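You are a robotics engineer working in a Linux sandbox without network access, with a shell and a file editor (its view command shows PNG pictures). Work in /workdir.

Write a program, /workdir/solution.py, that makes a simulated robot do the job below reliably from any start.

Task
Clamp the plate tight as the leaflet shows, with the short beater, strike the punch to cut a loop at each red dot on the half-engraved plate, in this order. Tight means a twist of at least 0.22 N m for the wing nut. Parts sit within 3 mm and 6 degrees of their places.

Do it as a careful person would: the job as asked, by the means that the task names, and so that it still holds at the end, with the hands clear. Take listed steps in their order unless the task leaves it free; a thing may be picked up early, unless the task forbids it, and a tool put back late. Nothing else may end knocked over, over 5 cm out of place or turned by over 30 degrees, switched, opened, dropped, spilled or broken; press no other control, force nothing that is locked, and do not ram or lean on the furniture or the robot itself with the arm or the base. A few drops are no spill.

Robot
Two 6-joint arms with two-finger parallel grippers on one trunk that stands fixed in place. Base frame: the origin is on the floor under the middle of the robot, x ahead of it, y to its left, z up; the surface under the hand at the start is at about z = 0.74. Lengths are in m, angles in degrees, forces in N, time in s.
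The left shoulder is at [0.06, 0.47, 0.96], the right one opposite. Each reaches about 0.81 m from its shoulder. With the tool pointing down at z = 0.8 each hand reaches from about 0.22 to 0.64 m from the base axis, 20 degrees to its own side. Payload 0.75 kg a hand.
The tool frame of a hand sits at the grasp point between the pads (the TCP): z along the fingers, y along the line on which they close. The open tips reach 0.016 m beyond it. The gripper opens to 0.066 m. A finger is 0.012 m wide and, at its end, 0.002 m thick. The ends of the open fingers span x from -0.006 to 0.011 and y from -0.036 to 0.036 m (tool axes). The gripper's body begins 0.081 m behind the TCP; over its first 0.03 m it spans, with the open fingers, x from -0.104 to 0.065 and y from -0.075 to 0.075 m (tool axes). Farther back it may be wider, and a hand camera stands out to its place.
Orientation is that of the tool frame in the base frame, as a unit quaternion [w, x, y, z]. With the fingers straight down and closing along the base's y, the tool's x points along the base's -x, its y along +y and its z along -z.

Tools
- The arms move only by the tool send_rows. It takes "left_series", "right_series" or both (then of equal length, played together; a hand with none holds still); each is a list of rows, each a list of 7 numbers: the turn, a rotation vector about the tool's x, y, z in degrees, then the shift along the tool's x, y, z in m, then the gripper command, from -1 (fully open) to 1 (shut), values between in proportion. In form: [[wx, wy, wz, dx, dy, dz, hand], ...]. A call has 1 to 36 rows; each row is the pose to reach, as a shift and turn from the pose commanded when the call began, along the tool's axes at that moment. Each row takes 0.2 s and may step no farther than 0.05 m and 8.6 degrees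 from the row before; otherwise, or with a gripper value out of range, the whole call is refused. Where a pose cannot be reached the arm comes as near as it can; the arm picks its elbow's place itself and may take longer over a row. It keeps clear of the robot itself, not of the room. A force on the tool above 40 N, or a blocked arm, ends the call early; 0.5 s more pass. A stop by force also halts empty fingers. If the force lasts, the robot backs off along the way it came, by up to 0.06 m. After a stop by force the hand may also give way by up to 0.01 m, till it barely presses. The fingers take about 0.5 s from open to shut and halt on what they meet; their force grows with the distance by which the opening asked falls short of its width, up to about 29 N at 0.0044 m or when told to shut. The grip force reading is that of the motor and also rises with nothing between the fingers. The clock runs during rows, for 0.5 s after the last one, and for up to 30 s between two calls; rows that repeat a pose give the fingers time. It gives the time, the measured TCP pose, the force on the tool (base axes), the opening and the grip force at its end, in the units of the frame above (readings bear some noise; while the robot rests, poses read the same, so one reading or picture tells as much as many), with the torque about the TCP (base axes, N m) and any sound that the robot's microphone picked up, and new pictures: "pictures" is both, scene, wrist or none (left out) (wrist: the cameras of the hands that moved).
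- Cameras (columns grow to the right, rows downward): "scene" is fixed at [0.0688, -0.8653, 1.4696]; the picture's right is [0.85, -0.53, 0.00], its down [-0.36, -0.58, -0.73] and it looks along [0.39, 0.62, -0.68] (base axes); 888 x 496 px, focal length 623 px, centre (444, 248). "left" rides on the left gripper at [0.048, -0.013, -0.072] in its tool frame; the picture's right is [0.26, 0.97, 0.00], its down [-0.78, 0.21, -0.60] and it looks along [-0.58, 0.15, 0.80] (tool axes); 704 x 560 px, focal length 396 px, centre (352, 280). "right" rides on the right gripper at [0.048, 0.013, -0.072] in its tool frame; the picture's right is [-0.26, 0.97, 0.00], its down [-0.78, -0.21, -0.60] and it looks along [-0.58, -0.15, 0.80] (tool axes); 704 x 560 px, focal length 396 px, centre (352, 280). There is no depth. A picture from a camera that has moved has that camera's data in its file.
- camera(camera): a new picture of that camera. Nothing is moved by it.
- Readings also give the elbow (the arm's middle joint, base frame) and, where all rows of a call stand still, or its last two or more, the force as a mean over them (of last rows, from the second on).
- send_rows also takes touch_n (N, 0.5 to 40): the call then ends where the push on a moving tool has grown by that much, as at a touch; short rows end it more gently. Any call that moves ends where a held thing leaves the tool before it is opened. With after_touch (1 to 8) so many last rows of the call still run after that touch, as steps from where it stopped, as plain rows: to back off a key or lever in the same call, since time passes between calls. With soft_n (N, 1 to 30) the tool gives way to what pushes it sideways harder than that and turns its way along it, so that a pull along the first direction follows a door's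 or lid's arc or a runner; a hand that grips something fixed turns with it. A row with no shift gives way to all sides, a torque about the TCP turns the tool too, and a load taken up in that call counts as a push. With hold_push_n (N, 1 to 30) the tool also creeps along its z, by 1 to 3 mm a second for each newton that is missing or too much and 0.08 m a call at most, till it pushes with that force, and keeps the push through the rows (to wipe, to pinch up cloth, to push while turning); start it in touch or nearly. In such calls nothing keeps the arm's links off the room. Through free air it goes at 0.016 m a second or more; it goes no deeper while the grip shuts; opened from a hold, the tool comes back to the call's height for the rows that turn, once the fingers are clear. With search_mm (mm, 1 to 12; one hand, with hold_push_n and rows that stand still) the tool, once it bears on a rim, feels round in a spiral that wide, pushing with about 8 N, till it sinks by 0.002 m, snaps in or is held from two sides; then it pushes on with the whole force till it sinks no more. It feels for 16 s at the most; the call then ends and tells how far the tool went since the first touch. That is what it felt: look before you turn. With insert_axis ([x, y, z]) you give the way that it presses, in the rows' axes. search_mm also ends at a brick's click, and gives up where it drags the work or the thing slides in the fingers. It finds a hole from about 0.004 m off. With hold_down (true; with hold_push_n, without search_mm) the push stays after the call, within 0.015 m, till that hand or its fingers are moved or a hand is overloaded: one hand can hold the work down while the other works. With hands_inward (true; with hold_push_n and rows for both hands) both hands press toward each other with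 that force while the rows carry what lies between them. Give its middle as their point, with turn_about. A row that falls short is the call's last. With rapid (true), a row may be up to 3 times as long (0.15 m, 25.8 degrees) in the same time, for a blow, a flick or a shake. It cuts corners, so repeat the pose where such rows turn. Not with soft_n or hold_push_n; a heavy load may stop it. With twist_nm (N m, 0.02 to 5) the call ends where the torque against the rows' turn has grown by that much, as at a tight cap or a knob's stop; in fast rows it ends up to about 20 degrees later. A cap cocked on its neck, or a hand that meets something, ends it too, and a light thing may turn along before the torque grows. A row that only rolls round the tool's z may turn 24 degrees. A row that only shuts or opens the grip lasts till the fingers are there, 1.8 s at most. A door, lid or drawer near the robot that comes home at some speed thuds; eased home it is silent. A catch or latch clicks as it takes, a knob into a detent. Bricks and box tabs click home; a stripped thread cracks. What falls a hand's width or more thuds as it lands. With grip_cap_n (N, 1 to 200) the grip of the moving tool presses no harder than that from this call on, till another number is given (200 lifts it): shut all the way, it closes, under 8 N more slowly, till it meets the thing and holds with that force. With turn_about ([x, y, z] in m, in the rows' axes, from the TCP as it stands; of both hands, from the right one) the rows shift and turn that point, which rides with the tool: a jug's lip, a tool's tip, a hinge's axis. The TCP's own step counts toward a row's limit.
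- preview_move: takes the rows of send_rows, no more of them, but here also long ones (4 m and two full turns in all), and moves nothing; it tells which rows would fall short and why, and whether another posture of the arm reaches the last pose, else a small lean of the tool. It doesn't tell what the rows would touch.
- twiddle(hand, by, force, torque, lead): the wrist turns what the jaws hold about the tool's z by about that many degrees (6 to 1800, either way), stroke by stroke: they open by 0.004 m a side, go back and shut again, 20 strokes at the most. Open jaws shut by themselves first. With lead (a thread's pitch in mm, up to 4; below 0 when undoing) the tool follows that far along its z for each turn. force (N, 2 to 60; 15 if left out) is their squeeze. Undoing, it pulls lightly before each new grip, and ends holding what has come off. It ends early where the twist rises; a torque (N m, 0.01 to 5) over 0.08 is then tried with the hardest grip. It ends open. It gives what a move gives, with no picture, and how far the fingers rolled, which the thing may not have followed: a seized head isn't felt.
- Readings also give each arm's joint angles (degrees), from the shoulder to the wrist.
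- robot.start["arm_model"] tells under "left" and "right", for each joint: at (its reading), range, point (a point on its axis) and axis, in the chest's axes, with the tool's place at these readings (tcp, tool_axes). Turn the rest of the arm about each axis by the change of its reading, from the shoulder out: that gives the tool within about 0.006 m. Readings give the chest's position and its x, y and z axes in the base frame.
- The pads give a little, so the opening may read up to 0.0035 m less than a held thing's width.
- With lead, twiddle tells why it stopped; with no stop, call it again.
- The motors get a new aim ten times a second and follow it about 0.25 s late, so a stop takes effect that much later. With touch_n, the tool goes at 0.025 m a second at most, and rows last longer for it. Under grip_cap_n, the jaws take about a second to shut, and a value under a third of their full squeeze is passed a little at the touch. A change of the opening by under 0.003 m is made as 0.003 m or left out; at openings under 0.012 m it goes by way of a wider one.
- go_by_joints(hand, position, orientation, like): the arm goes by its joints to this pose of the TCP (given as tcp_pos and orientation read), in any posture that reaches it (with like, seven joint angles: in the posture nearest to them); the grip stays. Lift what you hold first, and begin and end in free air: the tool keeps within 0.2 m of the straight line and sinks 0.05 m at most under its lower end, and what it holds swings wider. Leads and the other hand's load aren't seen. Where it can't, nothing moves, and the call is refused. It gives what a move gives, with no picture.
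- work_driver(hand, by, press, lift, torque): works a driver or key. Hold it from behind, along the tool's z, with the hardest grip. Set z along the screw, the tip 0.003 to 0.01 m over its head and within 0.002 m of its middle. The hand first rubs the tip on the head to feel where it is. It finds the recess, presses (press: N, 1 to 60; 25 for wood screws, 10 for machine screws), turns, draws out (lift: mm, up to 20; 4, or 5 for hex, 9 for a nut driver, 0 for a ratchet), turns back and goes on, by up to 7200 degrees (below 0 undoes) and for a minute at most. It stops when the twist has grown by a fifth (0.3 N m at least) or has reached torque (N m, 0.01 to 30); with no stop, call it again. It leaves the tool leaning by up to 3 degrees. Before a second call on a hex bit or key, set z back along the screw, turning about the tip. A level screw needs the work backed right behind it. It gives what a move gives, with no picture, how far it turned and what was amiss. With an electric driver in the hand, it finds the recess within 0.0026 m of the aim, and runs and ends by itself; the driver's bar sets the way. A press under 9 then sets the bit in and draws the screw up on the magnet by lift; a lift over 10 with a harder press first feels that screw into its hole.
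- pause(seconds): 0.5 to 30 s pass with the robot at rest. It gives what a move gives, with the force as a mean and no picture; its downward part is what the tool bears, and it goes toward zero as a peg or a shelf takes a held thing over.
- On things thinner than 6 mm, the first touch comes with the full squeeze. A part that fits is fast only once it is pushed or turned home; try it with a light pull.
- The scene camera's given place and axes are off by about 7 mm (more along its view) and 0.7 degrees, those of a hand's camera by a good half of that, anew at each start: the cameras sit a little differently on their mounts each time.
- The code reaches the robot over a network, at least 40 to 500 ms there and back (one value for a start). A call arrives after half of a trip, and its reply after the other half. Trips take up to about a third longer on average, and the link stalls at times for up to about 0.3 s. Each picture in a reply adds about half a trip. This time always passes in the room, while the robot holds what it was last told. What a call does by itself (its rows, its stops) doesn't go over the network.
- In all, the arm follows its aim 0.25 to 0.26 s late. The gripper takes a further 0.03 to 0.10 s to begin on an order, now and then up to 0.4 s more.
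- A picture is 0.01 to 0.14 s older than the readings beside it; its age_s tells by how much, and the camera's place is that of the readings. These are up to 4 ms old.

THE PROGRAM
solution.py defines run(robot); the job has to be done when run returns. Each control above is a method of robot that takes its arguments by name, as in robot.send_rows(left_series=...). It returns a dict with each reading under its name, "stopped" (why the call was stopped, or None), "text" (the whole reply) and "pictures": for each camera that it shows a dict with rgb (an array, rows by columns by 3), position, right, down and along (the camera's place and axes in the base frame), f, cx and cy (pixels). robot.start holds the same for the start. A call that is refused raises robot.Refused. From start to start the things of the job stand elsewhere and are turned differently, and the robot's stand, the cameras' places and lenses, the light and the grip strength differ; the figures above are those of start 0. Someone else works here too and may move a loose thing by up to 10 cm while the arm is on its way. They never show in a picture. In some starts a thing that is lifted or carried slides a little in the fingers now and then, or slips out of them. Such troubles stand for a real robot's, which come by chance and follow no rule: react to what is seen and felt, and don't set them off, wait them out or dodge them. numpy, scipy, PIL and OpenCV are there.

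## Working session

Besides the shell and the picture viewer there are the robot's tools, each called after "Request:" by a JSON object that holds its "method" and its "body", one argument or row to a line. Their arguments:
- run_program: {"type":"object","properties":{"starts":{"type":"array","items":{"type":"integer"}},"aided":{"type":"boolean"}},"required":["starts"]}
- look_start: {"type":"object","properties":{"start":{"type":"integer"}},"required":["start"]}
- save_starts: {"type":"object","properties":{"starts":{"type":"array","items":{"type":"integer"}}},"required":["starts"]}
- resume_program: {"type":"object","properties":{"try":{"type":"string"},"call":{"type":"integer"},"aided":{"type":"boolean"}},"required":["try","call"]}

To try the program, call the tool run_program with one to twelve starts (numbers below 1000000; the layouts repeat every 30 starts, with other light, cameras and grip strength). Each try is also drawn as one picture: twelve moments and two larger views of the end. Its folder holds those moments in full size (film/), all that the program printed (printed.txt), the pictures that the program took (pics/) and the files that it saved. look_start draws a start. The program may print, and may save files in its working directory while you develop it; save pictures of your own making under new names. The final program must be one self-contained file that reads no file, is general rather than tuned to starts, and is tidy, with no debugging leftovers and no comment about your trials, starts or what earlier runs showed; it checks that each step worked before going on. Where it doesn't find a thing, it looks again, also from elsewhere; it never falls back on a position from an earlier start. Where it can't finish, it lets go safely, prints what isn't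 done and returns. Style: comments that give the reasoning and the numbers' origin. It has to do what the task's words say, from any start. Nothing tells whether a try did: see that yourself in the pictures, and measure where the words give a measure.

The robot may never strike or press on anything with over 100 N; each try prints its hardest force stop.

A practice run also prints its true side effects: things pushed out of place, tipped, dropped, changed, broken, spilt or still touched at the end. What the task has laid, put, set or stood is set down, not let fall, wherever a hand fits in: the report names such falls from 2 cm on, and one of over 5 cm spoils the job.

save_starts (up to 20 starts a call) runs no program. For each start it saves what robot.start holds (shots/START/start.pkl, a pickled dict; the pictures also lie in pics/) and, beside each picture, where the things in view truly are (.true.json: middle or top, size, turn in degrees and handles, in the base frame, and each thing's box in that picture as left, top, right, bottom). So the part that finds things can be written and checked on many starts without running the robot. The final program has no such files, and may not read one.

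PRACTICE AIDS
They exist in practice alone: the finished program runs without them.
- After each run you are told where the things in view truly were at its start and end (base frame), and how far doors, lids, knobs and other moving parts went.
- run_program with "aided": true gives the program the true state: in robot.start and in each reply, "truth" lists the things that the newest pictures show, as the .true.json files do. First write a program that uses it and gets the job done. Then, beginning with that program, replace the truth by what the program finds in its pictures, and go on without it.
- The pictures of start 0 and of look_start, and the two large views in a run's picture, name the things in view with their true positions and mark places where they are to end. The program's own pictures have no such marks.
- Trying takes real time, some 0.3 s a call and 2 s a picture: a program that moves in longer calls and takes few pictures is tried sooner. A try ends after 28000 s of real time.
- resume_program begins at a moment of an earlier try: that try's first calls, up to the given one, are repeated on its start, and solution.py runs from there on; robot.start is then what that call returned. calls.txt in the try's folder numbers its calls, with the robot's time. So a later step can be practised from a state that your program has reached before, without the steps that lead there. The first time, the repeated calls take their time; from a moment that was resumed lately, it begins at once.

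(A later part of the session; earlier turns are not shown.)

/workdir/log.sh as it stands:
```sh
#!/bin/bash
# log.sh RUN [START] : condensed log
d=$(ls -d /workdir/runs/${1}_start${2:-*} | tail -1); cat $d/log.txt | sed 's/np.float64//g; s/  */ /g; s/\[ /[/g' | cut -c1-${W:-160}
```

```bash
cd /workdir; cat src/85_strike.py
```

```text
# ----------------------------------------------------------------------------------------------
# Striking the punch. One hand holds it from the side, well under its head. The other holds the
# beater at its balance and strikes with the thick end; between blows it stands aside, and its
# camera tells where the tip is and what has become of the dot.
# ----------------------------------------------------------------------------------------------

KINDS["punch"] = Kind("punch", PUNCH, 0.1, 11.6,
                      [(pinch((0, 0, z), 0, p, 6), abs(p - 74) / 15 + (z - 60) / 15)
                       for p in (68, 74, 80) for z in (60, 66, 72)], ROUND, play=((4, 0.5, 0.8), (1, 3, 1)))
KINDS["punch"].wide = 45 * MM                   # its head and its lean in the stand must pass too
KINDS["beater"] = Kind("beater", BEATER, 0.3, 46,
                       [(pinch((x, 0, 19), yaw, p, 4), steep(p) + abs(x - 16) / 12)
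                        for p in PITCHES[:-3] for x in (10, 16, 22) for yaw in (0, 180)], np.eye(4),
                       play=((8, 2, 2), (1, 6, 1)))
KINDS["beater"].held_shape = BEATER.plain(2.5)
PUNCH_IN_GLARE = PUNCH.plain(1.2)
PUNCH_LENGTH = PUNCH.corners[:, 2].max()
FACE = turn(1, 90) @ shift(-125 * MM, 0, -21 * MM)      # the beater as it stands on its thick end
SWING = 0.16                                    # height from which it strikes


def plan_strikes(shop, punch, beater, dots, holding=None):
    """The moves that take punch and beater, unless `holding` has taken the punch already.
    Each ends at the turn in which the tool is held over the dots."""
    holder = holding.side if holding else shop.nearest_arm(punch.middle).side
    striker = SIDES[holder == SIDES[0]]
    starts = {thing: start_station(shop, thing, shop.terrain(thing)) for thing in (punch, beater)}
    skin = np.concatenate([cover(solid, 8 * MM) for solid in BEATER.solids])

    def moves(thing, side, costs):
        """From the costs at the dots, by grip and turn: the moves, the cheapest first."""
        kind, start, k = KINDS[thing.name], starts[thing], SIDES.index(side)
        costs = costs + (start.costs[k] + kind.grip_costs)[:, None]
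        for grip, spin in zip(*np.unravel_index(np.argsort(costs, None), costs.shape)):
            yield SimpleNamespace(kind=kind, side=side, grip=kind.grips[grip], cost=costs[grip, spin],
                                  start=start.poses[start.choice[k, grip]], end=ROUND[spin])

    def striking(holding, dot):
        """What each grip and turn of the beater costs with the other hand holding the punch on a dot."""
        q = ik(holder, shift(dot) @ holding.end @ holding.grip)
        terrain = Terrain(shop.standing(punch, beater) + arm_shapes(holder, q, holding.kind.width))
        kind, heads = KINDS["beater"], shift(dot + PUNCH_LENGTH * EZ) @ ROUND @ FACE
        costs = pose_costs(striker, heads @ kind.grips[:, None], terrain, (kind.width,), SWING)
        # The beater itself has to pass that hand too, the more widely the better.
        for aside, cost in ((0, np.inf), (5, 1), (10, 0.4)):
            swayed = (shift(circle(aside * MM, 0, n=6))[:, None] @ heads).reshape(-1, 4, 4)
            costs += np.where(terrain.gap(terrain.wide, swayed, skin).reshape(6, -1).min(0) < 2 * MM, cost, 0)
        return costs

    kind = KINDS["punch"]
    tools = shift(dots)[:, None, None] @ ROUND @ kind.grips[:, None]
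    costs = pose_costs(holder, tools, shop.terrain(punch, beater), (kind.width,), 0.07).max(0)
    best, best_cost = None, np.inf
    for first in [holding] if holding else itertools.islice(moves(punch, holder, costs), 12):
        if first.cost < best_cost - 0.5:
            second = next(moves(beater, striker, np.max([striking(first, dot) for dot in dots], 0)))
            if first.cost + second.cost < best_cost:
                best, best_cost = (first, second), first.cost + second.cost
    if best is None:
        raise Failed("the hands do not reach the dots with punch and beater")
    return best


def pale_lines(view, dot, others):
    """Square millimetres of thin pale lines within 16 mm of a dot. Fresh cuts are bluer than brass."""
    chart = Chart(dot[:2] - 0.02, dot[:2] + 0.02, dot[2], MM / 3)
    F, seen = chart.lay(view)
    seen &= ~view.hidden(chart.points.reshape(-1, 3), others, 0).reshape(seen.shape)
    blue = np.where(seen, F @ np.array([1, -1 / 3, -2 / 3]), 9).astype(np.float32)
    lines = (cv2.morphologyEx(blue, cv2.MORPH_TOPHAT, disc(5)) > 0.3) & seen
    return (lines & (np.linalg.norm(chart.points - dot, axis=-1) < 16 * MM)).sum() / 9


def sight_stand(shop, arm, tool=None):
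    """Sees where the punch's stand is now, from near a tool pose or else from above; gives the views."""
    stand, = shop.named("stand")
    for attempt in range(3):
        if tool is None:
            views = shop.peek(arm, stand.middle + 0.06 * EZ, 0.15, -60, 10)
        else:
            shop.travel(arm, lookout(shop, arm, stand, shift(pos(stand.pose)) @ tool, shop.terrain()))
            views = [arm.look()]
        fit = refit(shop, views, stand)
        dbg("stand", stand, *views, fit, (pos(fit.pose) - pos(stand.pose)) * 1e3)
        if fit.match > 0.45:
            stand.pose = fit.pose
            return views
        shop.find_again(stand)
    raise Failed("the punch's stand is not seen clearly")


class Chasing:
    """Both hands at work on the clamped plate."""

    def __init__(self, shop):
        self.shop = shop
        self.plate, self.stand = shop.named("plate")[0], shop.named("stand")[0]
        self.tools = shop.named("punch")[0], shop.named("beater")[0]
        self.dots = apply(self.plate.pose, DOTS)
        self.uncut = list(range(len(DOTS)))
        self.blank = np.full(len(DOTS), np.inf)  # how much pale line each dot had before the blows
        self.holding = self.striking = None     # the plans for punch and beater
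        self.homes = {}                         # where each was first taken, till it is back
        self.post = None                        # the posture in which the striking arm stands aside
        self.bias = np.zeros(3)                 # where the holding arm must aim, less where the dot is

    @property
    def punch(self):
        return self.holding and self.shop.arms[self.holding.side].hold

    @property
    def beater(self):
        return self.striking and self.shop.arms[self.striking.side].hold

    def take_punch(self):
        shop, punch = self.shop, self.tools[0]
        for attempt in range(4):
            if self.punch:
                return self.homes.setdefault("punch", self.punch.origin)
            views = []
            if shop.in_stand(punch):
                # A second view from the side tells how far away the slim punch is.
                views = sight_stand(shop, shop.nearest_arm(self.stand.middle))
                punch.pose = self.stand.pose @ shift(PUNCH_IN_STAND * EZ)
            self.holding = plan_strikes(shop, *self.tools, self.dots)[0]
            with contextlib.suppress(Moved):
                take(shop, punch, self.holding, 0.05, views)
        raise Failed("the punch could not be taken")

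    def take_beater(self):
        shop, beater = self.shop, self.tools[1]
        for attempt in range(4):
            if self.beater:
                return self.homes.setdefault("beater", self.beater.origin)
            self.striking = plan_strikes(shop, *self.tools, self.dots, self.holding)[1]
            take(shop, beater, self.striking)
        raise Failed("the beater could not be taken")

    def mind_punch(self, *poses):
        """Makes the holding arm an obstacle for the other, as it is and with the punch at these poses."""
        hold, arm = self.punch, self.punch.arm
        self.shop.waiting, self.shop.in_the_way = arm, []
        for q in [arm.q] + [ik(arm.side, T @ hold.grip) for T in poses]:
            self.shop.in_the_way += arm_shapes(arm.side, q, arm.opening) + [(PUNCH, fk(arm.side, q) @ inv(hold.grip))]

    def screens(self):
        """What may hide the punch or the plate from the striking hand's camera."""
        return self.shop.solids(self.plate.middle, self.plate) + [
            (solid, T) for shape, T in self.shop.in_the_way if shape is not PUNCH for solid in shape.solids]

    def aside(self, dot):
        """A posture of the striking arm from which its camera sees the tip on a dot, past the beater."""
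        shop, hold, n = self.shop, self.beater, 12000
        arm, terrain = hold.arm, shop.terrain()
        # Random turns of the hand, each with the dot at a random place in the upper part of the picture.
        yaw, lean, pitch, u, v, distance = shop.rng.uniform((-70, -35, -90, -0.75, -0.55, 0.13),
                                                            (70, 35, 90, 0.75, 0.1, 0.26), (n, 6)).T
        axes = turn(2, yaw) @ self.striking.end @ FACE @ self.striking.grip @ turn(0, lean) @ turn(1, pitch)
        sight = arm.mount @ shift(distance[:, None] * unit(np.c_[u, v, np.ones(n)]))
        tools = shift(dot - pos(axes @ sight)) @ axes
        marks = dot + np.r_[circle(20, 3, n=8), circle(7, 20, n=6), circle(7, 40, n=6), circle(7, 60, n=6)] * MM
        view, seen = imagined(arm, np.eye(4), arm.opening), apply(inv(tools), marks).reshape(-1, 3)
        clear = view.inside(view.project(seen), 20) & ~view.hidden(seen, [(s, inv(hold.grip)) for s in BEATER.solids], 3 * MM)
        clear, eyes = clear.reshape(n, -1), pos(tools @ arm.mount)
        # Seen from straight above, the plate mirrors the ceiling lights.
        q = ik(arm.side, tools)
        far = abs(q - ik(arm.side, shift(dot + PUNCH_LENGTH * EZ) @ self.striking.end @ FACE @ hold.grip)).max(1)
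        scores = (3 * clear.mean(1) - 5 * distance - abs(angle_between(eyes - dot, EZ) - 50) / 25
                  - np.where(joint_room(q) < 3, np.inf, 0) - (far / 90) ** 2)
        others, skin = self.screens(), hand_skin(arm, arm.opening)
        best, best_score = None, -np.inf
        for k in np.argsort(-scores):
            if scores[k] <= best_score:
                break
            if terrain.gap(terrain.wide, tools[k:k + 1], skin)[0] > 0.015:
                hidden = imagined(arm, tools[k], arm.opening).hidden(marks, others, 3 * MM)
                score = scores[k] - 3 * (hidden & clear[k]).mean() - 2 * (hidden | ~clear[k])[:8].mean()
                if score > best_score:
                    best, best_score = q[k], score
        if best is None:
            raise Failed("there is no view of the punch's tip")
        dbg("aside", best_score, best)
        return best

    def watch(self, k):
        """A picture from aside, with the place of dot k as it shows there and what may hide things."""
        hold = self.beater
        if abs(hold.arm.q - self.post).max() > 3:
            self.shop.travel(hold.arm, self.post)
        view = hold.arm.look()
        held = hold.measure(view)
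        others = self.screens() + [(solid, hold.pose) for solid in BEATER.solids]
        fit = fit_shape([view], PLATE, self.plate.pose, freedom([2, 2, 1], [0.4] * 3), (10, 7, 5, 3, 3), others)
        dbg("watch", view, (BEATER, held), (PLATE, fit), (pos(fit.pose) - pos(self.plate.pose)) * 1e3,
            untwist(self.striking.grip @ inv(hold.grip)) * ([1e3] * 3 + [57.3] * 3))
        return view, apply(fit.pose, DOTS)[k] if fit.match > 0.4 else self.dots[k], others

    def stand_punch(self, k):
        """Stands the punch on dot k."""
        hold, arm = self.punch, self.punch.arm
        view = arm.look()
        dbg("punch", view, (PUNCH, hold.measure(view)), untwist(self.holding.grip @ inv(hold.grip)) * ([1e3] * 3 + [57.3] * 3))
        for attempt in range(10):
            goal = shift(self.dots[k] + self.bias) @ self.holding.end
            arm.descend(hold.line_up(goal, 10 * MM), 3 * MM)
            # The tip is on the plate when the hand no longer follows the shoulder's command.
            for _ in range(4):
                before = hold.above(goal)
                arm.ease([arm.dipped(arm.aim, 3 * MM)], 0.003)
                dbg("lower", before * 1e3, hold.above(goal) * 1e3)
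                if before - hold.above(goal) < 1.3 * MM:
                    break
            self.mind_punch()
            view, dot, others = self.watch(k)
            guess = shift(dot - self.dots[k] - self.bias) @ hold.pose
            guess[2, 3] = dot[2]
            fit = fit_shape([view], PUNCH_IN_GLARE, guess, freedom([4, 4, 0.2], [1, 1, 0.01]), (14, 9, 6, 4, 3, 3), others)
            miss = (pos(fit.pose) - dot) * [1, 1, 0]
            dbg("tip", view, (PUNCH, fit), miss * 1e3, angle_between(fit.pose[:3, 2], EZ), (pos(hold.pose) - pos(goal)) * 1e3, arm.force, self.bias * 1e3, tru(self.shop, self.beater.arm, 'punch'))
            if fit.match > 0.45:
                self.bias = pos(hold.pose) - self.dots[k] - miss
                if np.linalg.norm(miss) < (1.3 + 0.15 * attempt) * MM:
                    self.blank[k] = min(self.blank[k], pale_lines(view, dot, others))
                    return
            arm.rise(10 * MM, 0.006)
        raise Failed("the punch does not come to stand on its dot")

    def blow(self, beyond):
        """One blow, by the shoulder alone. The arm trails its command by a quarter of a second, so the
        command goes some way beyond the punch's head for the beater to be at speed when it gets there."""
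        hold, arm = self.beater, self.beater.arm
        head = shift(pos(self.punch.pose @ shift(PUNCH_LENGTH * EZ)) - self.bias) @ self.striking.end @ FACE
        touch = posture(arm.side, head @ hold.grip, arm.q)
        top = arm.dipped(touch, -SWING)
        self.shop.travel(arm, top)
        depths = [beyond - 0.138, beyond, beyond, beyond - 0.07, -0.06]     # 0.138 is nearly a rapid row's limit
        try:
            arm.drive(top, [arm.dipped(touch, depth) for depth in depths], 0.15, rapid=True)
        except Stopped as trouble:              # the blow has landed all the same
            dbg("STOP", trouble)
            arm.follow([top], 0.03)

    def cut(self, k):
        """Strikes, harder each time, till a loop shows round dot k."""
        goal = shift(self.dots[k] + self.bias) @ self.holding.end
        self.mind_punch(goal, shift(0.02 * EZ) @ goal)
        self.post = self.aside(self.dots[k])
        self.shop.travel(self.beater.arm, self.post)
        for beyond in (0.058, 0.068, 0.078, 0.078):
            self.stand_punch(k)
            self.blow(beyond)
            lines = pale_lines(*self.watch(k))
            dbg("blow", k, beyond, self.blank[k], lines, tru(self.shop, self.beater.arm, 'punch'), tru(self.shop, self.beater.arm, 'plate'))
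            # A loop covers 85 to 130 square millimetres, the edge of the one next to it under 20.
            if lines - self.blank[k] > 35:
                self.uncut.remove(k)
            self.punch.arm.rise(0.015, 0.006)
            self.mind_punch()
            if k not in self.uncut:
                return
        raise Failed("the blows cut no loop")

    def return_punch(self):
        """Stands the punch in its stand, turned as it was."""
        shop, hold, arm = self.shop, self.punch, self.punch.arm
        shop.end_waiting()
        upright = shift(PUNCH_IN_STAND * EZ) @ turn(2, heading(self.homes["punch"][:3, 0]))
        sight_stand(shop, arm, upright @ hold.grip)
        seat = shift(pos(self.stand.pose)) @ upright
        depth = STAND.corners[:, 2].max() - PUNCH_IN_STAND
        hold.carry(shift((depth + 0.015) * EZ) @ seat)
        hold.measure(arm.look())
        arm.descend(hold.line_up(shift(depth * EZ) @ seat, 0.01, MM))
        arm.follow(arm.line(arm.tool, shift(1.5 * MM * EZ) @ seat @ hold.grip, 0.005), 0.004)
        dbg("in stand", (pos(hold.pose) - pos(seat)) * 1e3, arm.force)
        hold.release(0.002)
        arm.set_grip(hold.kind.wide)
        arm.follow(arm.line(arm.tool, arm.tool @ shift(0, 0, -0.035)), 0.01)

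    def work(self):
        """Goes on from wherever the work stands."""
        if self.uncut:
            self.take_punch()
            self.punch.carry(shift(self.dots[self.uncut[0]] + 0.03 * EZ) @ self.holding.end)
            self.mind_punch()
            self.take_beater()
            while self.uncut:
                self.cut(self.uncut[0])
        if "beater" in self.homes:
            self.take_beater()
            set_down(self.beater, self.homes["beater"])
            del self.homes["beater"]
        if "punch" in self.homes:
            self.take_punch()
            self.return_punch()
            del self.homes["punch"]

    def finish(self):
        for attempt in range(8):
            try:
                return self.work()
            except (Lost, Stopped) as trouble:
                missing = get_clear(self.shop, trouble)
                self.shop.end_waiting()
                for thing in missing:
                    self.shop.find_again(thing)
        raise Failed("punch and beater keep slipping or catching")
```

```bash
cd /workdir; cat src/30_vision.py src/55_search.py
```

```text
# ----------------------------------------------------------------------------------------------
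# Fitting shapes to pictures
# ----------------------------------------------------------------------------------------------

def features(colours):
    """Lightness, redness and yellowness as log ratios, so that the light's strength drops out."""
    c = np.log(colours + 10)
    return np.stack([c.mean(-1), c[..., 0] - c[..., 1], c[..., 1] - c[..., 2]], -1)


def sample(image, uv):
    """The image at pixel positions of any array shape."""
    flat = uv.reshape(-1, 2).astype(np.float32)
    rows = np.resize(flat, (len(flat) // 1000 + 1, 1000, 2))
    values = cv2.remap(image, rows[..., 0], rows[..., 1], cv2.INTER_LINEAR, borderMode=cv2.BORDER_REPLICATE)
    return values.reshape(rows.shape[0] * 1000, -1)[:len(flat)].reshape(uv.shape[:-1] + image.shape[2:])


class View:
    """A picture from a hand camera, with the arm's state when it was taken."""

    def __init__(self, arm, picture):
        self.arm, self.motors, self.opening = arm, arm.motors.copy(), arm.opening
        self.image = cv2.GaussianBlur(picture["rgb"].astype(np.float32), (0, 0), 0.6)
        light = features(self.image)[..., 0]
        self.grain = np.median(abs(light - cv2.GaussianBlur(light, (0, 0), 2))[light > np.median(light)])
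        self.f = picture["f"]
        self.centre = np.array([picture["cx"], picture["cy"]]) - 0.5     # pixels count from their middles
        self.locate()

    def locate(self):
        """Takes the camera's place from the arm's latest calibration."""
        self.tool = fk(self.arm.side, self.motors + self.arm.offsets)
        self.camera = self.tool @ self.arm.mount

    def project(self, points):
        v = (points - pos(self.camera)) @ self.camera[:3, :3]
        return v[..., :2] / np.maximum(v[..., 2:], 0.005) * self.f + self.centre

    def inside(self, uv, border=0.0):
        size = np.array(self.image.shape[1::-1])
        return ((uv > border) & (uv < size - 1 - border)).all(-1)

    def on_plane(self, uv, z):
        """Where the rays through these pixels meet the level plane at height z."""
        d = (np.asarray(uv, float) - self.centre) / self.f
        rays = np.concatenate([d, np.ones(d.shape[:-1] + (1,))], -1) @ self.camera[:3, :3].T
        return pos(self.camera) + rays * ((z - pos(self.camera)[2]) / np.minimum(rays[..., 2:], -1e-3))

    def fingers(self):
        return [(SLIM_FINGER, self.tool @ T) for T in both_fingers(self.opening)]

    def hidden(self, points, others=(), margin=1.5 * MM):
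        """Which points lie behind the camera's own fingers or behind other (solid, pose) pairs."""
        hidden = np.zeros(len(points), bool)
        for solid, T in self.fingers() + list(others):
            back = inv(T)
            hidden |= solid.hides(apply(back, pos(self.camera)[None])[0], apply(back, points), margin)
        return hidden

    def runs_across(self, uv, normals):
        """Whether the picture changes along the normals there, and not so much sideways."""
        spots = uv[:, None] + np.array([[-1], [0], [1]]) * normals[:, None]
        changes = [(features(sample(self.image, spots + way[:, None]))
                    - features(sample(self.image, spots - way[:, None]))) ** 2
                   for way in (1.5 * normals, 1.5 * normals[:, ::-1] * [1, -1])]
        return changes[0].sum((1, 2)) > 3 * changes[1].sum((1, 2))

    def find_edges(self, uv, normals, contrasts, reach):
        """Along each normal, the offset in pixels of the best edge within reach, and its strength."""
        t = np.arange(-reach - 2.5, reach + 2.51, 0.5)
        line = uv[:, None] + t[:, None] * normals[:, None]
        along = (normals[:, ::-1] * [1, -1])[:, None]
        profile = sum(sample(self.image, line + s * along) for s in (-1, 0, 1)) / 3
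        F = features(profile)
        step = (F[:, 1:-9] + F[:, 3:-7] - F[:, 7:-3] - F[:, 9:-1]) / 2
        # Where no contrast is known any step counts, less the gentle slope of a shadow round it.
        slope = (F[:, :-10] + F[:, 1:-9] - F[:, 3:-7] - F[:, 2:-8]
                 + F[:, 7:-3] + F[:, 8:-2] - F[:, 9:-1] - F[:, 10:]) / 2
        strength = np.where(contrasts.any(1)[:, None], (step * contrasts[:, None]).sum(-1),
                            np.linalg.norm((step - 0.5 * slope) * [1.5, 1.5, 1], axis=-1))
        t = t[5:-5]
        best = np.argmax(strength * (1 - 0.4 * (t / reach) ** 2), 1)
        k = np.arange(len(best))
        # The logarithm would pull an edge to its dark side, so the plain colours place it.
        window = profile[k[:, None], best[:, None] + np.arange(1, 10)]
        fall = np.einsum("nkc,nc->nk", window[:, :-1] - window[:, 1:], window[:, 0] - window[:, -1])
        fall = np.maximum(fall, 0) ** 2
        fine = fall @ (np.arange(8) - 3.5) * 0.5 / (fall.sum(1) + 1e-9)
        return t[best] + fine, strength[k, best]


def outline(view, shape, T, spacing=4.0):
    """Points on a shape's edges as a view sees it: in its own frame, with normals and contrasts."""
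    eye = apply(inv(T), pos(view.camera)[None])[0]
    found = []
    for solid in shape.outlined:
        uv = view.project(apply(T, solid.corners))
        a = cv2.convexHull(uv.astype(np.float32), returnPoints=False)[:, 0]
        b = np.roll(a, -1)
        length = np.linalg.norm(uv[b] - uv[a], axis=1)
        ends = np.cumsum(length)
        s = np.arange(0, ends[-1], max(spacing, ends[-1] / 150))
        k = np.searchsorted(ends, s, side="right")
        part = (1 - (ends[k] - s) / length[k])[:, None]
        points = solid.corners[a[k]] * (1 - part) + solid.corners[b[k]] * part
        normals = unit((uv[b] - uv[a])[k][:, ::-1] * [1, -1])
        normals *= np.sign(((uv[a[k]] - uv.mean(0)) * normals).sum(1))[:, None]
        keep = np.ones(len(points), bool)
        for other in shape.solids:
            if other is not solid:
                # Outlines of one material merge, so there the solid behind counts too.
                merge = other.contrast == solid.contrast
                keep &= ~other.hides(eye, eye + (points - eye) * (2 if merge else 0.99), 0.2 * MM)
        found.append((points[keep], normals[keep], solid.contrast))
    for rim in shape.rims:
        if (eye - rim.centre)[2] * rim.facing <= 0:
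            continue
        pixels = 2 * np.pi * rim.radius * view.f / np.linalg.norm(eye - rim.centre)
        out = circle(1, 0, n=int(np.clip(pixels / spacing, 12, 200)))
        points = rim.centre + rim.radius * out
        toward = (unit(eye - points) * out).sum(1)
        keep = {"near": toward > 0.03, "far": toward < -0.03, "all": toward > -2}[rim.half]
        for solid in shape.solids:
            if solid.depth(rim.centre) > MM or rim.radius > 0.1:
                keep &= ~solid.hides(eye, eye + (points - eye) * 0.98, 0.2 * MM)
        uv = view.project(apply(T, points))
        normals = unit((np.roll(uv, 1, 0) - np.roll(uv, -1, 0))[:, ::-1] * [1, -1])
        normals *= np.sign(((view.project(apply(T, points + 1e-4 * out)) - uv) * normals).sum(1))[:, None]
        found.append((points[keep], normals[keep], rim.contrast))
    return (np.concatenate([p for p, _, _ in found]), np.concatenate([n for _, n, _ in found]),
            np.concatenate([np.tile(c or (0, 0, 0), (len(p), 1)) for p, _, c in found]))


class Fit:
    """A fitted pose; `match` is the share of the `count` expected edge points that were found."""

    def __init__(self, pose, match, count, information):
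        self.pose, self.match, self.count, self.information = pose, match, count, information


def freedom(shifts, turns, axes=np.eye(4)):
    """How far a fit may stray from its guess (mm, degrees, along some axes), as an information matrix."""
    A = np.kron(np.eye(2), axes[:3, :3])
    return A @ np.diag(np.r_[np.array(shifts) * MM, np.radians(turns)] ** -2.0) @ A.T


def fit_shape(views, shape, guess, prior, reaches=(12, 8, 5, 3, 3), others=(), start=None):
    """Moves a shape from a guessed pose till its outline lies on the edges in the views."""
    T = (guess if start is None else start).copy()
    match, count, H = 0.0, 0, prior
    for reach in reaches:
        pairs, count = [], 0
        for view in views:
            points, normals, contrasts = outline(view, shape, T)
            uv = view.project(apply(T, points))
            seen = view.inside(uv, 4)
            seen[seen] = ~view.hidden(apply(T, points[seen]), others)
            if seen.sum() >= 4:
                offsets, strength = view.find_edges(uv[seen], normals[seen], contrasts[seen], reach)
                # Bare steel on the grey table gives the faintest edges; grain stays under this.
                edge = strength > np.where(contrasts[seen].any(1), 0.12, np.clip(14 * view.grain, 0.06, 0.12))
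                target = uv[seen] + offsets[:, None] * normals[seen]
                edge &= contrasts[seen].any(1) | view.runs_across(target, normals[seen])
                pairs.append((view, points[seen][edge], normals[seen][edge], target[edge]))
                count += seen.sum()
        if not pairs:
            return Fit(T, 0.0, 0, prior)
        for _ in range(4):
            residual, slopes = [], []
            for view, points, normals, target in pairs:
                P = apply(T, points)
                v = (P - pos(view.camera)) @ view.camera[:3, :3]
                g = np.c_[normals, -(normals * v[:, :2]).sum(1) / v[:, 2]] * (view.f / v[:, 2:])
                g = g @ view.camera[:3, :3].T
                residual.append(((view.project(P) - target) * normals).sum(1))
                slopes.append(np.c_[g, np.cross(P - pos(T), g)])
            residual, slopes = np.concatenate(residual), np.concatenate(slopes)
            # Neighbouring points share their errors, so they count with three times their scatter.
            scatter = max(0.5, reach / 5)
            weight = 1 / (1 + (residual / scatter) ** 2) / (3 * scatter) ** 2
            H = slopes.T * weight @ slopes + prior
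            strayed = np.r_[pos(T) - pos(guess), untwist(T @ inv(guess))[3:]]
            step = -np.linalg.solve(H, slopes.T * weight @ residual + prior @ strayed)
            T = about(pos(T), twist(step)) @ T
        match = (abs(residual) < shape.blur).sum() / count
    return Fit(T, match, count, H)


class Chart:
    """A level plane as a grid, onto which views are laid so that searches are in metres."""

    def __init__(self, low, high, z, cell):
        x, y = (np.arange(a, b, cell) for a, b in zip(low, high))
        self.points = np.stack(np.broadcast_arrays(x[:, None], y[None], z), -1)
        self.cell = cell

    def lay(self, view, others=()):
        """The view's features on the grid, and where the grid is in sight."""
        uv = view.project(self.points)
        clear = np.ones(view.image.shape[:2], np.float32)
        for k, (solid, T) in enumerate(view.fingers() + list(others)):
            corners = apply(T, solid.corners)
            if ((corners - pos(view.camera)) @ view.camera[:3, 2]).min() > 0 or k < 2:
                hull = cv2.convexHull(np.clip(view.project(corners), -3000, 3000).astype(np.int32))
                cv2.fillConvexPoly(clear, hull, 0)
                cv2.polylines(clear, [hull], True, 0, 13 if k < 2 else 5)
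        return features(sample(view.image, uv)), (sample(clear, uv) > 0.99) & view.inside(uv, 2)

    def band(self, values, seen, inner, outer):
        """Mean of the values seen between two radii (mm) round each cell, and the share seen."""
        n = int(outer * MM / self.cell) + 1
        r = np.hypot(*np.mgrid[-n:n + 1, -n:n + 1]) * self.cell / MM
        kernel = ((r >= inner) & (r <= outer)).astype(np.float32)
        total, share = (cv2.filter2D(a.astype(np.float32), -1, kernel / kernel.sum(),
                                     borderType=cv2.BORDER_CONSTANT) for a in (values * seen, seen))
        return total / np.maximum(share, 0.05), share

    def peak(self, score):
        return self.points[np.unravel_index(np.argmax(score), score.shape)]


# ----------------------------------------------------------------------------------------------
# Finding things. Views are laid onto one level chart; there a coloured thing shows as its
# footprint and a metal one as the circle of its top. Each likely spot is then put to the test
# by fitting the thing's shape to the views.
# ----------------------------------------------------------------------------------------------

def worktop(block):
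    """Corners of the table up to the leaflet's back; the block is screwed down on its middle line."""
    return pos(block)[:2] + np.array([[-0.22, -0.615], [0.38, 0.615]])


def resting(shape, T=np.eye(4)):
    """The turn T, with the shape's middle over the origin and its lowest point at height zero."""
    T = shift(-apply(T, shape.middle[None])[0]) @ T
    return shift(0, 0, -apply(T, shape.corners)[:, 2].min()) @ T


class Look:
    """How a sort of thing is recognised.

    `colour`: its redness and yellowness over the table's, and their spread (none for bare metal);
    `period`: the turn after which it looks the same; `rests`: the ways it lies on a level top.
    """

    def __init__(self, count, shape, colour, period, *rests):
        self.count, self.shape, self.colour, self.period = count, shape, colour, period
        self.rests = [resting(shape, T) for T in rests or [np.eye(4)]]


LOOKS = {
    "stand": Look(1, STAND, (0.15, 0.26, 0.06), 0),
    "ring": Look(1, RING, (0.41, 0.36, 0.08), 0),
    "plate": Look(1, PLATE, None, 360),
    "beater": Look(1, BEATER, (0.26, 0.05, 0.09), 360),
    "strap": Look(3, STRAP, (-0.41, -0.43, 0.16), 180),
    "nut": Look(3, NUT, (0.18, 0.55, 0.16), 360, turn(0, 110), np.eye(4)),
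    "anvil": Look(1, ANVIL, None, 0),
    "post": Look(3, POST, None, 0),
}


def correlate(values, kernel):
    return cv2.filter2D(values.astype(np.float32), -1, kernel.astype(np.float32), borderType=cv2.BORDER_CONSTANT)


def footprint(shape, T, cell):
    """A kernel that is positive under a shape and negative in a strip round it, each part summing to one."""
    n = int((shape.radius + 12 * MM) / cell)
    x, y = np.mgrid[-n:n + 1, -n:n + 1] * cell
    under = sum(solid.roof(T, x, y) for solid in shape.solids) > 0
    if shape.hollow and not shape.hollow[1]:
        under &= np.hypot(x, y) > shape.hollow[0] * MM
    away = cv2.distanceTransform((~under).astype(np.uint8), cv2.DIST_L2, 3) * cell
    strip = (away > 4 * MM) & (away < 12 * MM)
    return under / under.sum() - 0.7 * strip / strip.sum()


def mosaic(chart, views, others, measure):
    """The mean over the views of some measure of their features, with zero where none sees the chart."""
    total, weight = 0, 0.01
    for view in views:
        F, seen = chart.lay(view, others)
        if seen.any():
            total, weight = total + measure(F - view.arm.table_colour) * seen, weight + seen
    return total / weight + np.zeros(chart.points.shape[:2])


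def edge_directions(F):
    """Edges as complex numbers of twice their normal's angle, so that either contrast adds up."""
    F = cv2.GaussianBlur(F, (0, 0), 0.7) * [1, 2, 1.5]
    g = np.gradient(F, axis=0) + 1j * np.gradient(F, axis=1)
    return (g ** 2).sum(-1) / ((abs(g) ** 2).sum(-1) + 0.035 ** 2)


def likely_spots(views, look, rest, area, level, others):
    """Poses where a thing may lie in one way, the likeliest first."""
    height, margin = apply(rest, look.shape.corners)[:, 2].max(), np.array([[-0.02], [0.02]])
    if look.colour:
        chart = Chart(*area + margin, level + 0.7 * height, 2 * MM)
        like = mosaic(chart, views, others,
                      lambda F: np.exp(-0.5 * ((F[..., 1:] - look.colour[:2]) ** 2).sum(-1) / look.colour[2] ** 2))
        yaws = np.arange(0, look.period, 10) if look.period else [0]
        scores = np.array([correlate(like, footprint(look.shape, turn(2, yaw) @ rest, chart.cell)) for yaw in yaws])
    else:
        chart, yaws = Chart(*area + margin, level + height - 0.5 * MM, 1.25 * MM), [0]
        edges = mosaic(chart, views, others, edge_directions)
        n = int(look.shape.radius / chart.cell) + 3
        x, y = np.mgrid[-n:n + 1, -n:n + 1] * chart.cell
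        ring = np.exp(-0.5 * ((np.hypot(x, y) - look.shape.corners[:, 0].max()) / MM) ** 2)
        kernel = ring / ring.sum() * np.exp(2j * np.arctan2(y, x))
        scores = 1.5 * (correlate(edges.real, kernel.real) + correlate(edges.imag, kernel.imag))[None]
    score = scores.max(0) * ((chart.points[..., :2] > area[0]) & (chart.points[..., :2] < area[1])).all(-1)
    while score.max() > 0.12:
        at = np.unravel_index(np.argmax(score), score.shape)
        spot = chart.points[at]
        yield shift(spot[0], spot[1], level) @ turn(2, yaws[scores[:, at[0], at[1]].argmax()]) @ rest, score.max()
        score[np.linalg.norm(chart.points - spot, axis=-1) < min(look.shape.radius, 0.04)] = 0


def clearest(views, shape, T, others, count=3):
    """The few views that show most of a thing."""
    def worth(view):
        points = apply(T, shape.corners[::len(shape.corners) // 24 + 1])
        shown = (view.inside(view.project(points), 4) & ~view.hidden(points, others)).mean()
        return max(shown - 0.3, 0) / np.linalg.norm(pos(view.camera) - points.mean(0))
    worths = np.array([worth(view) for view in views])
    return [views[k] for k in np.argsort(-worths)[:count] if worths[k] > 0]


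def dots_heading(views, T):
    """The turn of a plate about its middle that brings its three dots onto the reddest spots."""
    turns = np.arange(0, 360, 2.0)
    points = apply(T @ turn(2, turns), DOTS).reshape(-1, 3)
    score = np.zeros(len(turns))
    for view in views:
        uv = view.project(points)
        red = cv2.dilate(features(view.image)[..., 1] - view.arm.table_colour[1], np.ones((7, 7)))
        score += (np.clip(sample(red, uv) - 0.35, -0.1, 0.3) * (view.inside(uv) & ~view.hidden(points))).reshape(-1, 3).sum(1)
    return turns[np.argmax(np.convolve(np.r_[score[-1], score, score[0]], np.ones(3), "valid"))], score.max()


def examine(views, name, guess, others):
    """The best fit of a thing near a guessed pose."""
    look = LOOKS[name]
    views = clearest(views, look.shape, guess, others)
    if not views:
        return Fit(guess, 0.0, 0, None)
    prior = freedom([8, 8, 1.5], [0.5, 0.5, 15 if look.period else 0.01])
    reach = 7 * MM * views[0].f / np.linalg.norm(pos(views[0].camera) - pos(guess))
    reaches = np.round(np.geomspace(reach, 3, 5))
    middle = apply(guess, look.shape.middle[None])[0]
    if name == "plate":
        guess = fit_shape(views, look.shape, guess, prior, reaches, others).pose
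        heading_, seen = dots_heading(views, guess)
        guess = guess @ turn(2, heading_)
        if seen < 0.3:
            return Fit(guess, 0.0, 0, None)
    elif name in ("nut", "beater"):
        # Their footprints say little about which way round they lie.
        starts = about(middle, turn(2, np.arange(0, 360, 30 if name == "nut" else 180))) @ guess
        guess = max((fit_shape(views[:2], look.shape, T, prior, reaches[::2], others) for T in starts),
                    key=lambda fit: fit.match).pose
    fit = fit_shape(views, look.shape, guess, prior, reaches, others)
    # Far from the block the views disagree by a millimetre or two, so each is judged on its own.
    near = freedom([1.5] * 3, [0.5, 0.5, 2])
    fit.match = np.mean([fit_shape([view], look.shape, fit.pose, near, (5, 3), others).match for view in views])
    return fit


def search(views, name, standing, count, area, level=TABLE):
    """Up to `count` things of one sort that are not among those known to be standing there."""
    look = LOOKS[name]
    others = [(solid, T) for shape, T in standing for solid in shape.solids
              if apply(T, solid.corners)[:, 2].max() > level + 2 * MM]
    found = []
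    for rest in look.rests:
        tried = 0
        for guess, score in likely_spots(views, look, rest, area, level, others):
            middle = apply(guess, look.shape.middle[None])[0]
            core = np.array([middle, [*middle[:2], level + 6 * MM]])
            if any(solid.depth(apply(inv(T), core)).min() < 4 * MM for solid, T in others):
                continue
            found.append(examine(views, name, guess, others))
            found[-1].score = score
            tried += 1
            if tried >= count + (8 if name == "post" else 2):
                break
    best = []
    for fit in sorted(found, key=lambda fit: -fit.match - 0.4 * fit.score):
        middle = pos(fit.pose @ shift(look.shape.middle))
        if fit.match > 0.3 and all(np.linalg.norm(middle - pos(f.pose @ shift(look.shape.middle))) > 0.016 for f in best):
            best.append(fit)
    return best[:count]


def table_colour(views, block):
    """The table's features as one camera shows them; most of what is round the block is table."""
    chart = Chart(*worktop(block), TABLE, 0.01)
    beside = np.linalg.norm(chart.points - pos(block), axis=-1) > BLOCK.radius + 0.02
    return np.median(np.concatenate([F[seen & beside] for F, seen in map(chart.lay, views)]), 0)


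def spot_leaflet(views, block):
    """The leaflet, which leans on a stand behind the block, by its white lower edge."""
    chart = Chart(pos(block)[:2] + (0.1, -0.42), pos(block)[:2] + (0.38, 0.42), TABLE + 4 * MM, 2 * MM)
    white = mosaic(chart, views, [(solid, block) for solid in BLOCK.solids],
                   lambda F: np.clip(F[..., 0] / 0.45, 0, 1) * (abs(F[..., 1] + 0.03) < 0.1) - 0.5)
    cells = np.stack(np.broadcast_arrays(*np.mgrid[-125:126, -125:126], 0), -1) * 2.0
    yaws, scores = np.arange(-24, 24.1, 1.5), []
    for yaw in yaws:
        x, y = np.moveaxis(cells @ turn(2, yaw)[:3, :3], -1, 0)[:2]
        kernel = (abs(x) < 20) * (abs(y) < 240) * np.where((x > 0) & (abs(y) < 210), 1, -1)
        scores.append(correlate(white, kernel / abs(kernel).sum()))
    k = np.argmax(np.max(scores, (1, 2)))
    return shift(*chart.peak(scores[k])[:2], TABLE) @ turn(2, yaws[k]) if scores[k].max() > 0.1 else None
```

```bash
cd /workdir; W=200 ./log.sh 044 97 | tail -75; cat tmp/rv.py tmp/m.py; ls runs/044_start97
```

```text
[734 1415s] see nut m0.98/94 [107.39 0.5 53. ] 79.42 #81
[734 1415s] STATE tight at call 734
[737 1425s] stand stand m1.00/112 [-0.14 -0.14 0.31] #82
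[739 1434s] take punch m0.82/203 [0.1 -0.1 -1. ] #83
[744 1444s] line_up 3 0.5993
[750 1451s] at [0.34 -1.01 0.25] [1.18 0.08 1.43]
[751 1452s] width 0.01
[755 1467s] take beater m0.99/172 [-0.6 -0.1 1.8] #84
[761 1477s] line_up 4 1.107
[763 1480s] at [-0.13 0.63 0.1 ] [-1.21 2.32 0.58]
[764 1481s] width 0.0472
[765 1483s] aside 0.4992 [32.71 47.64 55.53 39.36 66.82 -82. ]
[767 1490s] punch m1.00/60 [-2.68 -0.25 -0.15 0.33 0.35 -0.19] #85
[771 1496s] line_up 3 0.627
[778 1504s] lower -1.388 -1.481
[779 1505s] watch m0.84/83 m0.54/98 [-0.78 0.02 -0.34] [-2.13 -0.01 0.71 -0.15 0.92 -0.27] #86
[779 1505s] tip m0.76/42 [2.31 1.01 0. ] 0.5602 [1.84 -0.14 -1.48] [-2.2 3.4 5.6] [0. 0. 0.] [-41.9 21.7 80.8] y-101.0 t1 #87
[783 1510s] line_up 2 0.5062
[788 1517s] lower 0.2848 0.1809
[789 1518s] watch m0.90/83 m0.55/98 [-0.71 0.21 -0.51] [-1.38 -0.1 0.85 -0.26 1. -0.25] #88
[789 1518s] tip m0.64/44 [0.36 0.86 0. ] 0.1161 [0.52 0.67 0.22] [-2.7 5. 6.8] [-0.47 -1.14 -1.48] [-44.9 22.7 80.8] y-101.0 t0 #89
[793 1530s] watch m0.89/83 m0.49/99 [-0.37 -0.98 0.59] [-3.93 -0.92 0.56 -0.26 -0.68 0.56] #90
[793 1530s] blow 0 0.058 2.889 114.7 [-43.9 21.7 80.8] y-101.0 t1 [0.1 -1.3 25.8] y-92.0 t0
[794 1532s] aside 0.3231 [29.31 56.77 40.55 42.54 80.93 -90.9 ]
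[796 1536s] punch m1.00/61 [-2.92 -0.41 -0.07 0.2 -0.02 -0.07] #91
[800 1542s] line_up 3 0.5276
[804 1547s] lower 0.009975 -0.104
[805 1548s] watch m0.91/80 m0.67/123 [-0.84 0.22 -0.59] [-2.71 -0.77 0.83 -0.39 -0.58 0.63] #92
[805 1548s] tip m0.67/45 [0.5 -1.08 0. ] 0.7095 [0.63 -0.79 -0.09] [-2.7 7.9 6.8] [-0.31 -1.34 -1.26] [-48.9 -2.3 80.8] y-101.0 t2 #93
[806 1550s] TROUBLE stopped in row 5 (right hand): the force on the tool passed its limit at 40 N (the readings are from after the stop); the commanded pose is now the measured one
[811 1562s] aside 0.03026 [32.54 46.47 52.2 32.49 73.59 -80.27]
[813 1569s] punch m1.00/60 [-2.98 -0.43 -0.05 0.08 -0.14 0. ] #94
[817 1574s] line_up 3 0.7683
[825 1584s] lower -0.2816 -0.3956
[826 1585s] watch m0.74/46 m0.73/92 [-0.62 -0.9 0.67] [6.22 -1.19 -3.21 -0.63 -19.21 0.8 ] #95
[826 1585s] tip m0.69/32 [1.42 0.03 0. ] 0.7263 [1.07 -0.57 -0.41] [-1.9 6.5 6. ] [-0.19 -1.05 -1.36] [-47.9 -1.3 80.8] y-101.0 t3 #96
[830 1591s] line_up 2 0.5764
[838 1601s] lower 0.2092 0.2226
[839 1602s] watch m0.70/46 m0.73/93 [-0.64 -0.88 0.74] [4.74 -1.08 -3.7 -0.69 -19.39 0.85] #97
[839 1602s] tip m0.53/32 [0.6 1.23 0. ] 0.7827 [1.04 1.13 0.2 ] [-2.4 5. 5.5] [-0.53 -1.65 -1.77] [-48.9 -1.3 80.8] y-101.0 t3 #98
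[843 1617s] watch m0.54/48 m0.72/93 [-0.31 -1.16 0.48] [4.23 -1.18 -3.66 -0.72 -19.49 0.88] #99
[843 1617s] blow 1 0.058 17.22 136.9 [-47.9 -1.3 80.8] y-102.0 t4 [0.1 -2.3 25.8] y-92.0 t0
[844 1619s] aside -0.1768 [28.9 56.93 45.45 43.81 73.49 -90.44]
[846 1623s] punch m0.95/64 [-3.63 -0.56 0.23 0.18 -0.78 0.02] #100
[849 1628s] line_up 2 0.5527
[858 1639s] lower 0.4054 0.3796
[859 1640s] watch m0.78/41 m0.72/96 [-1.11 0.39 -0.44] [7.36 -1.07 -4.2 -0.9 -23.18 0.86] #101
[859 1640s] tip m0.70/57 [0.88 -3.51 -0. ] 1.452 [0.81 -1.98 0.39] [-1.6 5.1 5.4] [-0.09 -1.74 -1.56] [-43.9 -27.3 80.8] y-102.0 t4 #102
[862 1644s] line_up 1 0.3036
[870 1654s] lower -0.3438 -0.353
[871 1655s] watch m0.74/43 m0.73/94 [-1.16 0.5 -0.4 ] [6.76 -1.02 -4.66 -0.97 -23.58 0.83] #103
[871 1655s] tip m0.48/56 [1.09 1. -0. ] 0.3647 [0.61 0.93 -0.34] [0. 2.3 6.5] [-0.15 -0.22 -1.18] [-43.9 -22.3 80.8] y-102.0 t3 #104
[875 1661s] line_up 2 0.6613
[883 1671s] lower 0.02955 0.06225
[884 1672s] watch m0.84/43 m0.74/92 [-1.16 0.61 -0.33] [7.2 -0.53 -5.01 -1.19 -23.73 1.05] #105
[884 1672s] tip m0.60/57 [0.58 0.18 0. ] 1.197 [0.73 0.47 0.08] [-2.8 5.4 6.5] [-0.63 -0.29 -1.52] [-44.9 -23.3 80.8] y-102.0 t3 #106
[885 1674s] TROUBLE stopped in row 5 (right hand): the force on the tool passed its limit at 40 N (the readings are from after the stop); the commanded pose is now the measured one
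[890 1686s] aside -0.702 [28.04 52.45 56.35 48.22 66.72 -93.79]
[892 1693s] punch m1.00/60 [-3.54 -0.48 -0.02 0.14 -0.6 0.06] #107
[895 1698s] line_up 2 0.4727
[904 1710s] lower 3.606 -0.4499
[905 1711s] lower -0.4499 -0.4345
[906 1712s] watch m0.71/34 m0.63/98 [-0.86 0.29 -0.22] [16.82 -1.58 -6.38 -1.05 -34.39 0.59] #108
[906 1712s] tip m0.59/59 [0.89 0.44 0. ] 1.878 [1.14 0.31 -0.43] [-2.4 4.7 4.6] [-0.48 0. -1.44] [-43.9 -22.3 80.8] y-102.0 t4 #109
[910 1726s] watch m0.66/35 m0.64/100 [-0.78 0.21 -0.12] [15.21 -1.73 -7.08 -1.18 -34.56 0.75] #110
[910 1726s] blow 2 0.058 0.4444 88 [-42.9 -22.3 80.8] y-103.0 t5 [0.1 -2.3 25.8] y-92.0 t0
[912 1730s] TROUBLE stopped in row 6 (right hand): the force on the tool passed its limit at 40 N (the readings are from after the stop); the commanded pose is now the measured one
[919 1750s] held beater m0.69/36 #111
[923 1757s] line_up 3 4.047
[926 1761s] down 4.592
[932 1774s] stand stand m0.77/103 [0.34 -0.84 0.45] #112
[941 1787s] line_up 6 0.343
[945 1795s] in stand [0.63 -4.27 5.79] [-5.9 2.2 3.5]
[950 1802s] STATE last at call 950
[952 1809s] end #113
from sol import *
import glob,json,sys,os
def run_dir(r): 
    r=str(r); return glob.glob('/workdir/runs/%03d_start'%int(r.split(':')[0])+(r.split(':')[1] if ':' in r else '*'))[0]
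def state(r,name): return load_state(None,run_dir(r)+'/state_%s.pkl'%name)
def pics(r): return sorted(f[:-5] for f in glob.glob(run_dir(r)+'/pics/*.json') if 'scene' not in f and 'true' not in f)
def pic_view(shop,f,opening=.066):
    j=json.load(open(f+'.json')); side=f.split('_')[-1]; a=shop.arms[side]
    C=shift(j['position']); C[:3,:3]=Rotation.from_matrix(np.array([j[k] for k in('right','down','along')]).T).as_matrix()
    a.motors=ik(side,C@inv(a.nominal_mount)); a.opening=opening; j['rgb']=cv2.imread(f+'.png')[:,:,::-1]
    return View(a,j)
import sys,cv2,glob,numpy as np
# m.py run cols scale names...
r=glob.glob('/workdir/runs/%03d_*'%int(sys.argv[1].split(':')[0])+(sys.argv[1].split(':')[1] if ':' in sys.argv[1] else ''))[0]; cols=int(sys.argv[2]); sc=float(sys.argv[3])
ims=[cv2.imread(r+'/d%03d.jpg'%int(n) if n.isdigit() else r+'/'+n) for n in sys.argv[4:]]
ims=[cv2.resize(i,None,fx=sc,fy=sc,interpolation=cv2.INTER_AREA) for i in ims]
h=max(i.shape[0] for i in ims); w=max(i.shape[1] for i in ims); M=np.zeros(((len(ims)+cols-1)//cols*h,cols*w,3),np.uint8)
for k,i in enumerate(ims): M[k//cols*h:k//cols*h+i.shape[0],k%cols*w:k%cols*w+i.shape[1]]=i
cv2.imwrite('/workdir/tmp/a.png',M)
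calls.txt
d001.jpg
d002.jpg
d003.jpg
d004.jpg
d005.jpg
d006.jpg
d007.jpg
d008.jpg
d009.jpg
d010.jpg
d011.jpg
d012.jpg
d013.jpg
d014.jpg
d015.jpg
d016.jpg
d017.jpg
d018.jpg
d019.jpg
d020.jpg
d021.jpg
d022.jpg
d023.jpg
d024.jpg
d025.jpg
d026.jpg
d027.jpg
d028.jpg
d029.jpg
d030.jpg
d031.jpg
d032.jpg
d033.jpg
d034.jpg
d035.jpg
d036.jpg
d037.jpg
d038.jpg
d039.jpg
d040.jpg
d041.jpg
d042.jpg
d043.jpg
d044.jpg
d045.jpg
d046.jpg
d047.jpg
d048.jpg
d049.jpg
d050.jpg
d051.jpg
d052.jpg
d053.jpg
d054.jpg
d055.jpg
d056.jpg
d057.jpg
d058.jpg
d059.jpg
d060.jpg
d061.jpg
d062.jpg
d063.jpg
d064.jpg
d065.jpg
d066.jpg
d067.jpg
d068.jpg
d069.jpg
d070.jpg
d071.jpg
d072.jpg
d073.jpg
d074.jpg
d075.jpg
d076.jpg
d077.jpg
d078.jpg
d079.jpg
d080.jpg
d081.jpg
d082.jpg
d083.jpg
d084.jpg
d085.jpg
d086.jpg
d087.jpg
d088.jpg
d089.jpg
d090.jpg
d091.jpg
d092.jpg
d093.jpg
d094.jpg
d095.jpg
d096.jpg
d097.jpg
d098.jpg
d099.jpg
d100.jpg
d101.jpg
d102.jpg
d103.jpg
d104.jpg
d105.jpg
d106.jpg
d107.jpg
d108.jpg
d109.jpg
d110.jpg
d111.jpg
d112.jpg
d113.jpg
film
film.png
log.txt
pics
printed.txt
solution.py
state_cal.pkl
state_fetched.pkl
state_last.pkl
state_p0.pkl
state_p1.pkl
state_p10.pkl
state_p11.pkl
state_p2.pkl
state_p3.pkl
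state_p4.pkl
state_p5.pkl
state_p6.pkl
state_p7.pkl
state_p8.pkl
state_p9.pkl
state_tight.pkl
```

```bash
cd /workdir; sed -n '790,812p' runs/044_start97/calls.txt | cut -c1-400; python3 tmp/m.py 44:97 3 0.7 87 90 92 93 95 108
```

```text
790 1521.9 s send_rows
791 1523.7 s send_rows
792 1528.8 s send_rows
793 1529.7 s send_rows
794 1531.8 s send_rows
795 1535.0 s send_rows
796 1535.9 s send_rows
797 1537.5 s send_rows
798 1539.0 s send_rows
799 1540.2 s send_rows
800 1541.5 s send_rows
801 1542.6 s send_rows
802 1543.6 s send_rows
803 1545.7 s send_rows
804 1546.9 s send_rows
805 1547.8 s send_rows
806 1550.4 s send_rows
807 1551.7 s send_rows
808 1552.9 s send_rows
809 1555.0 s send_rows
810 1559.8 s send_rows
811 1561.7 s send_rows
812 1567.8 s send_rows
```

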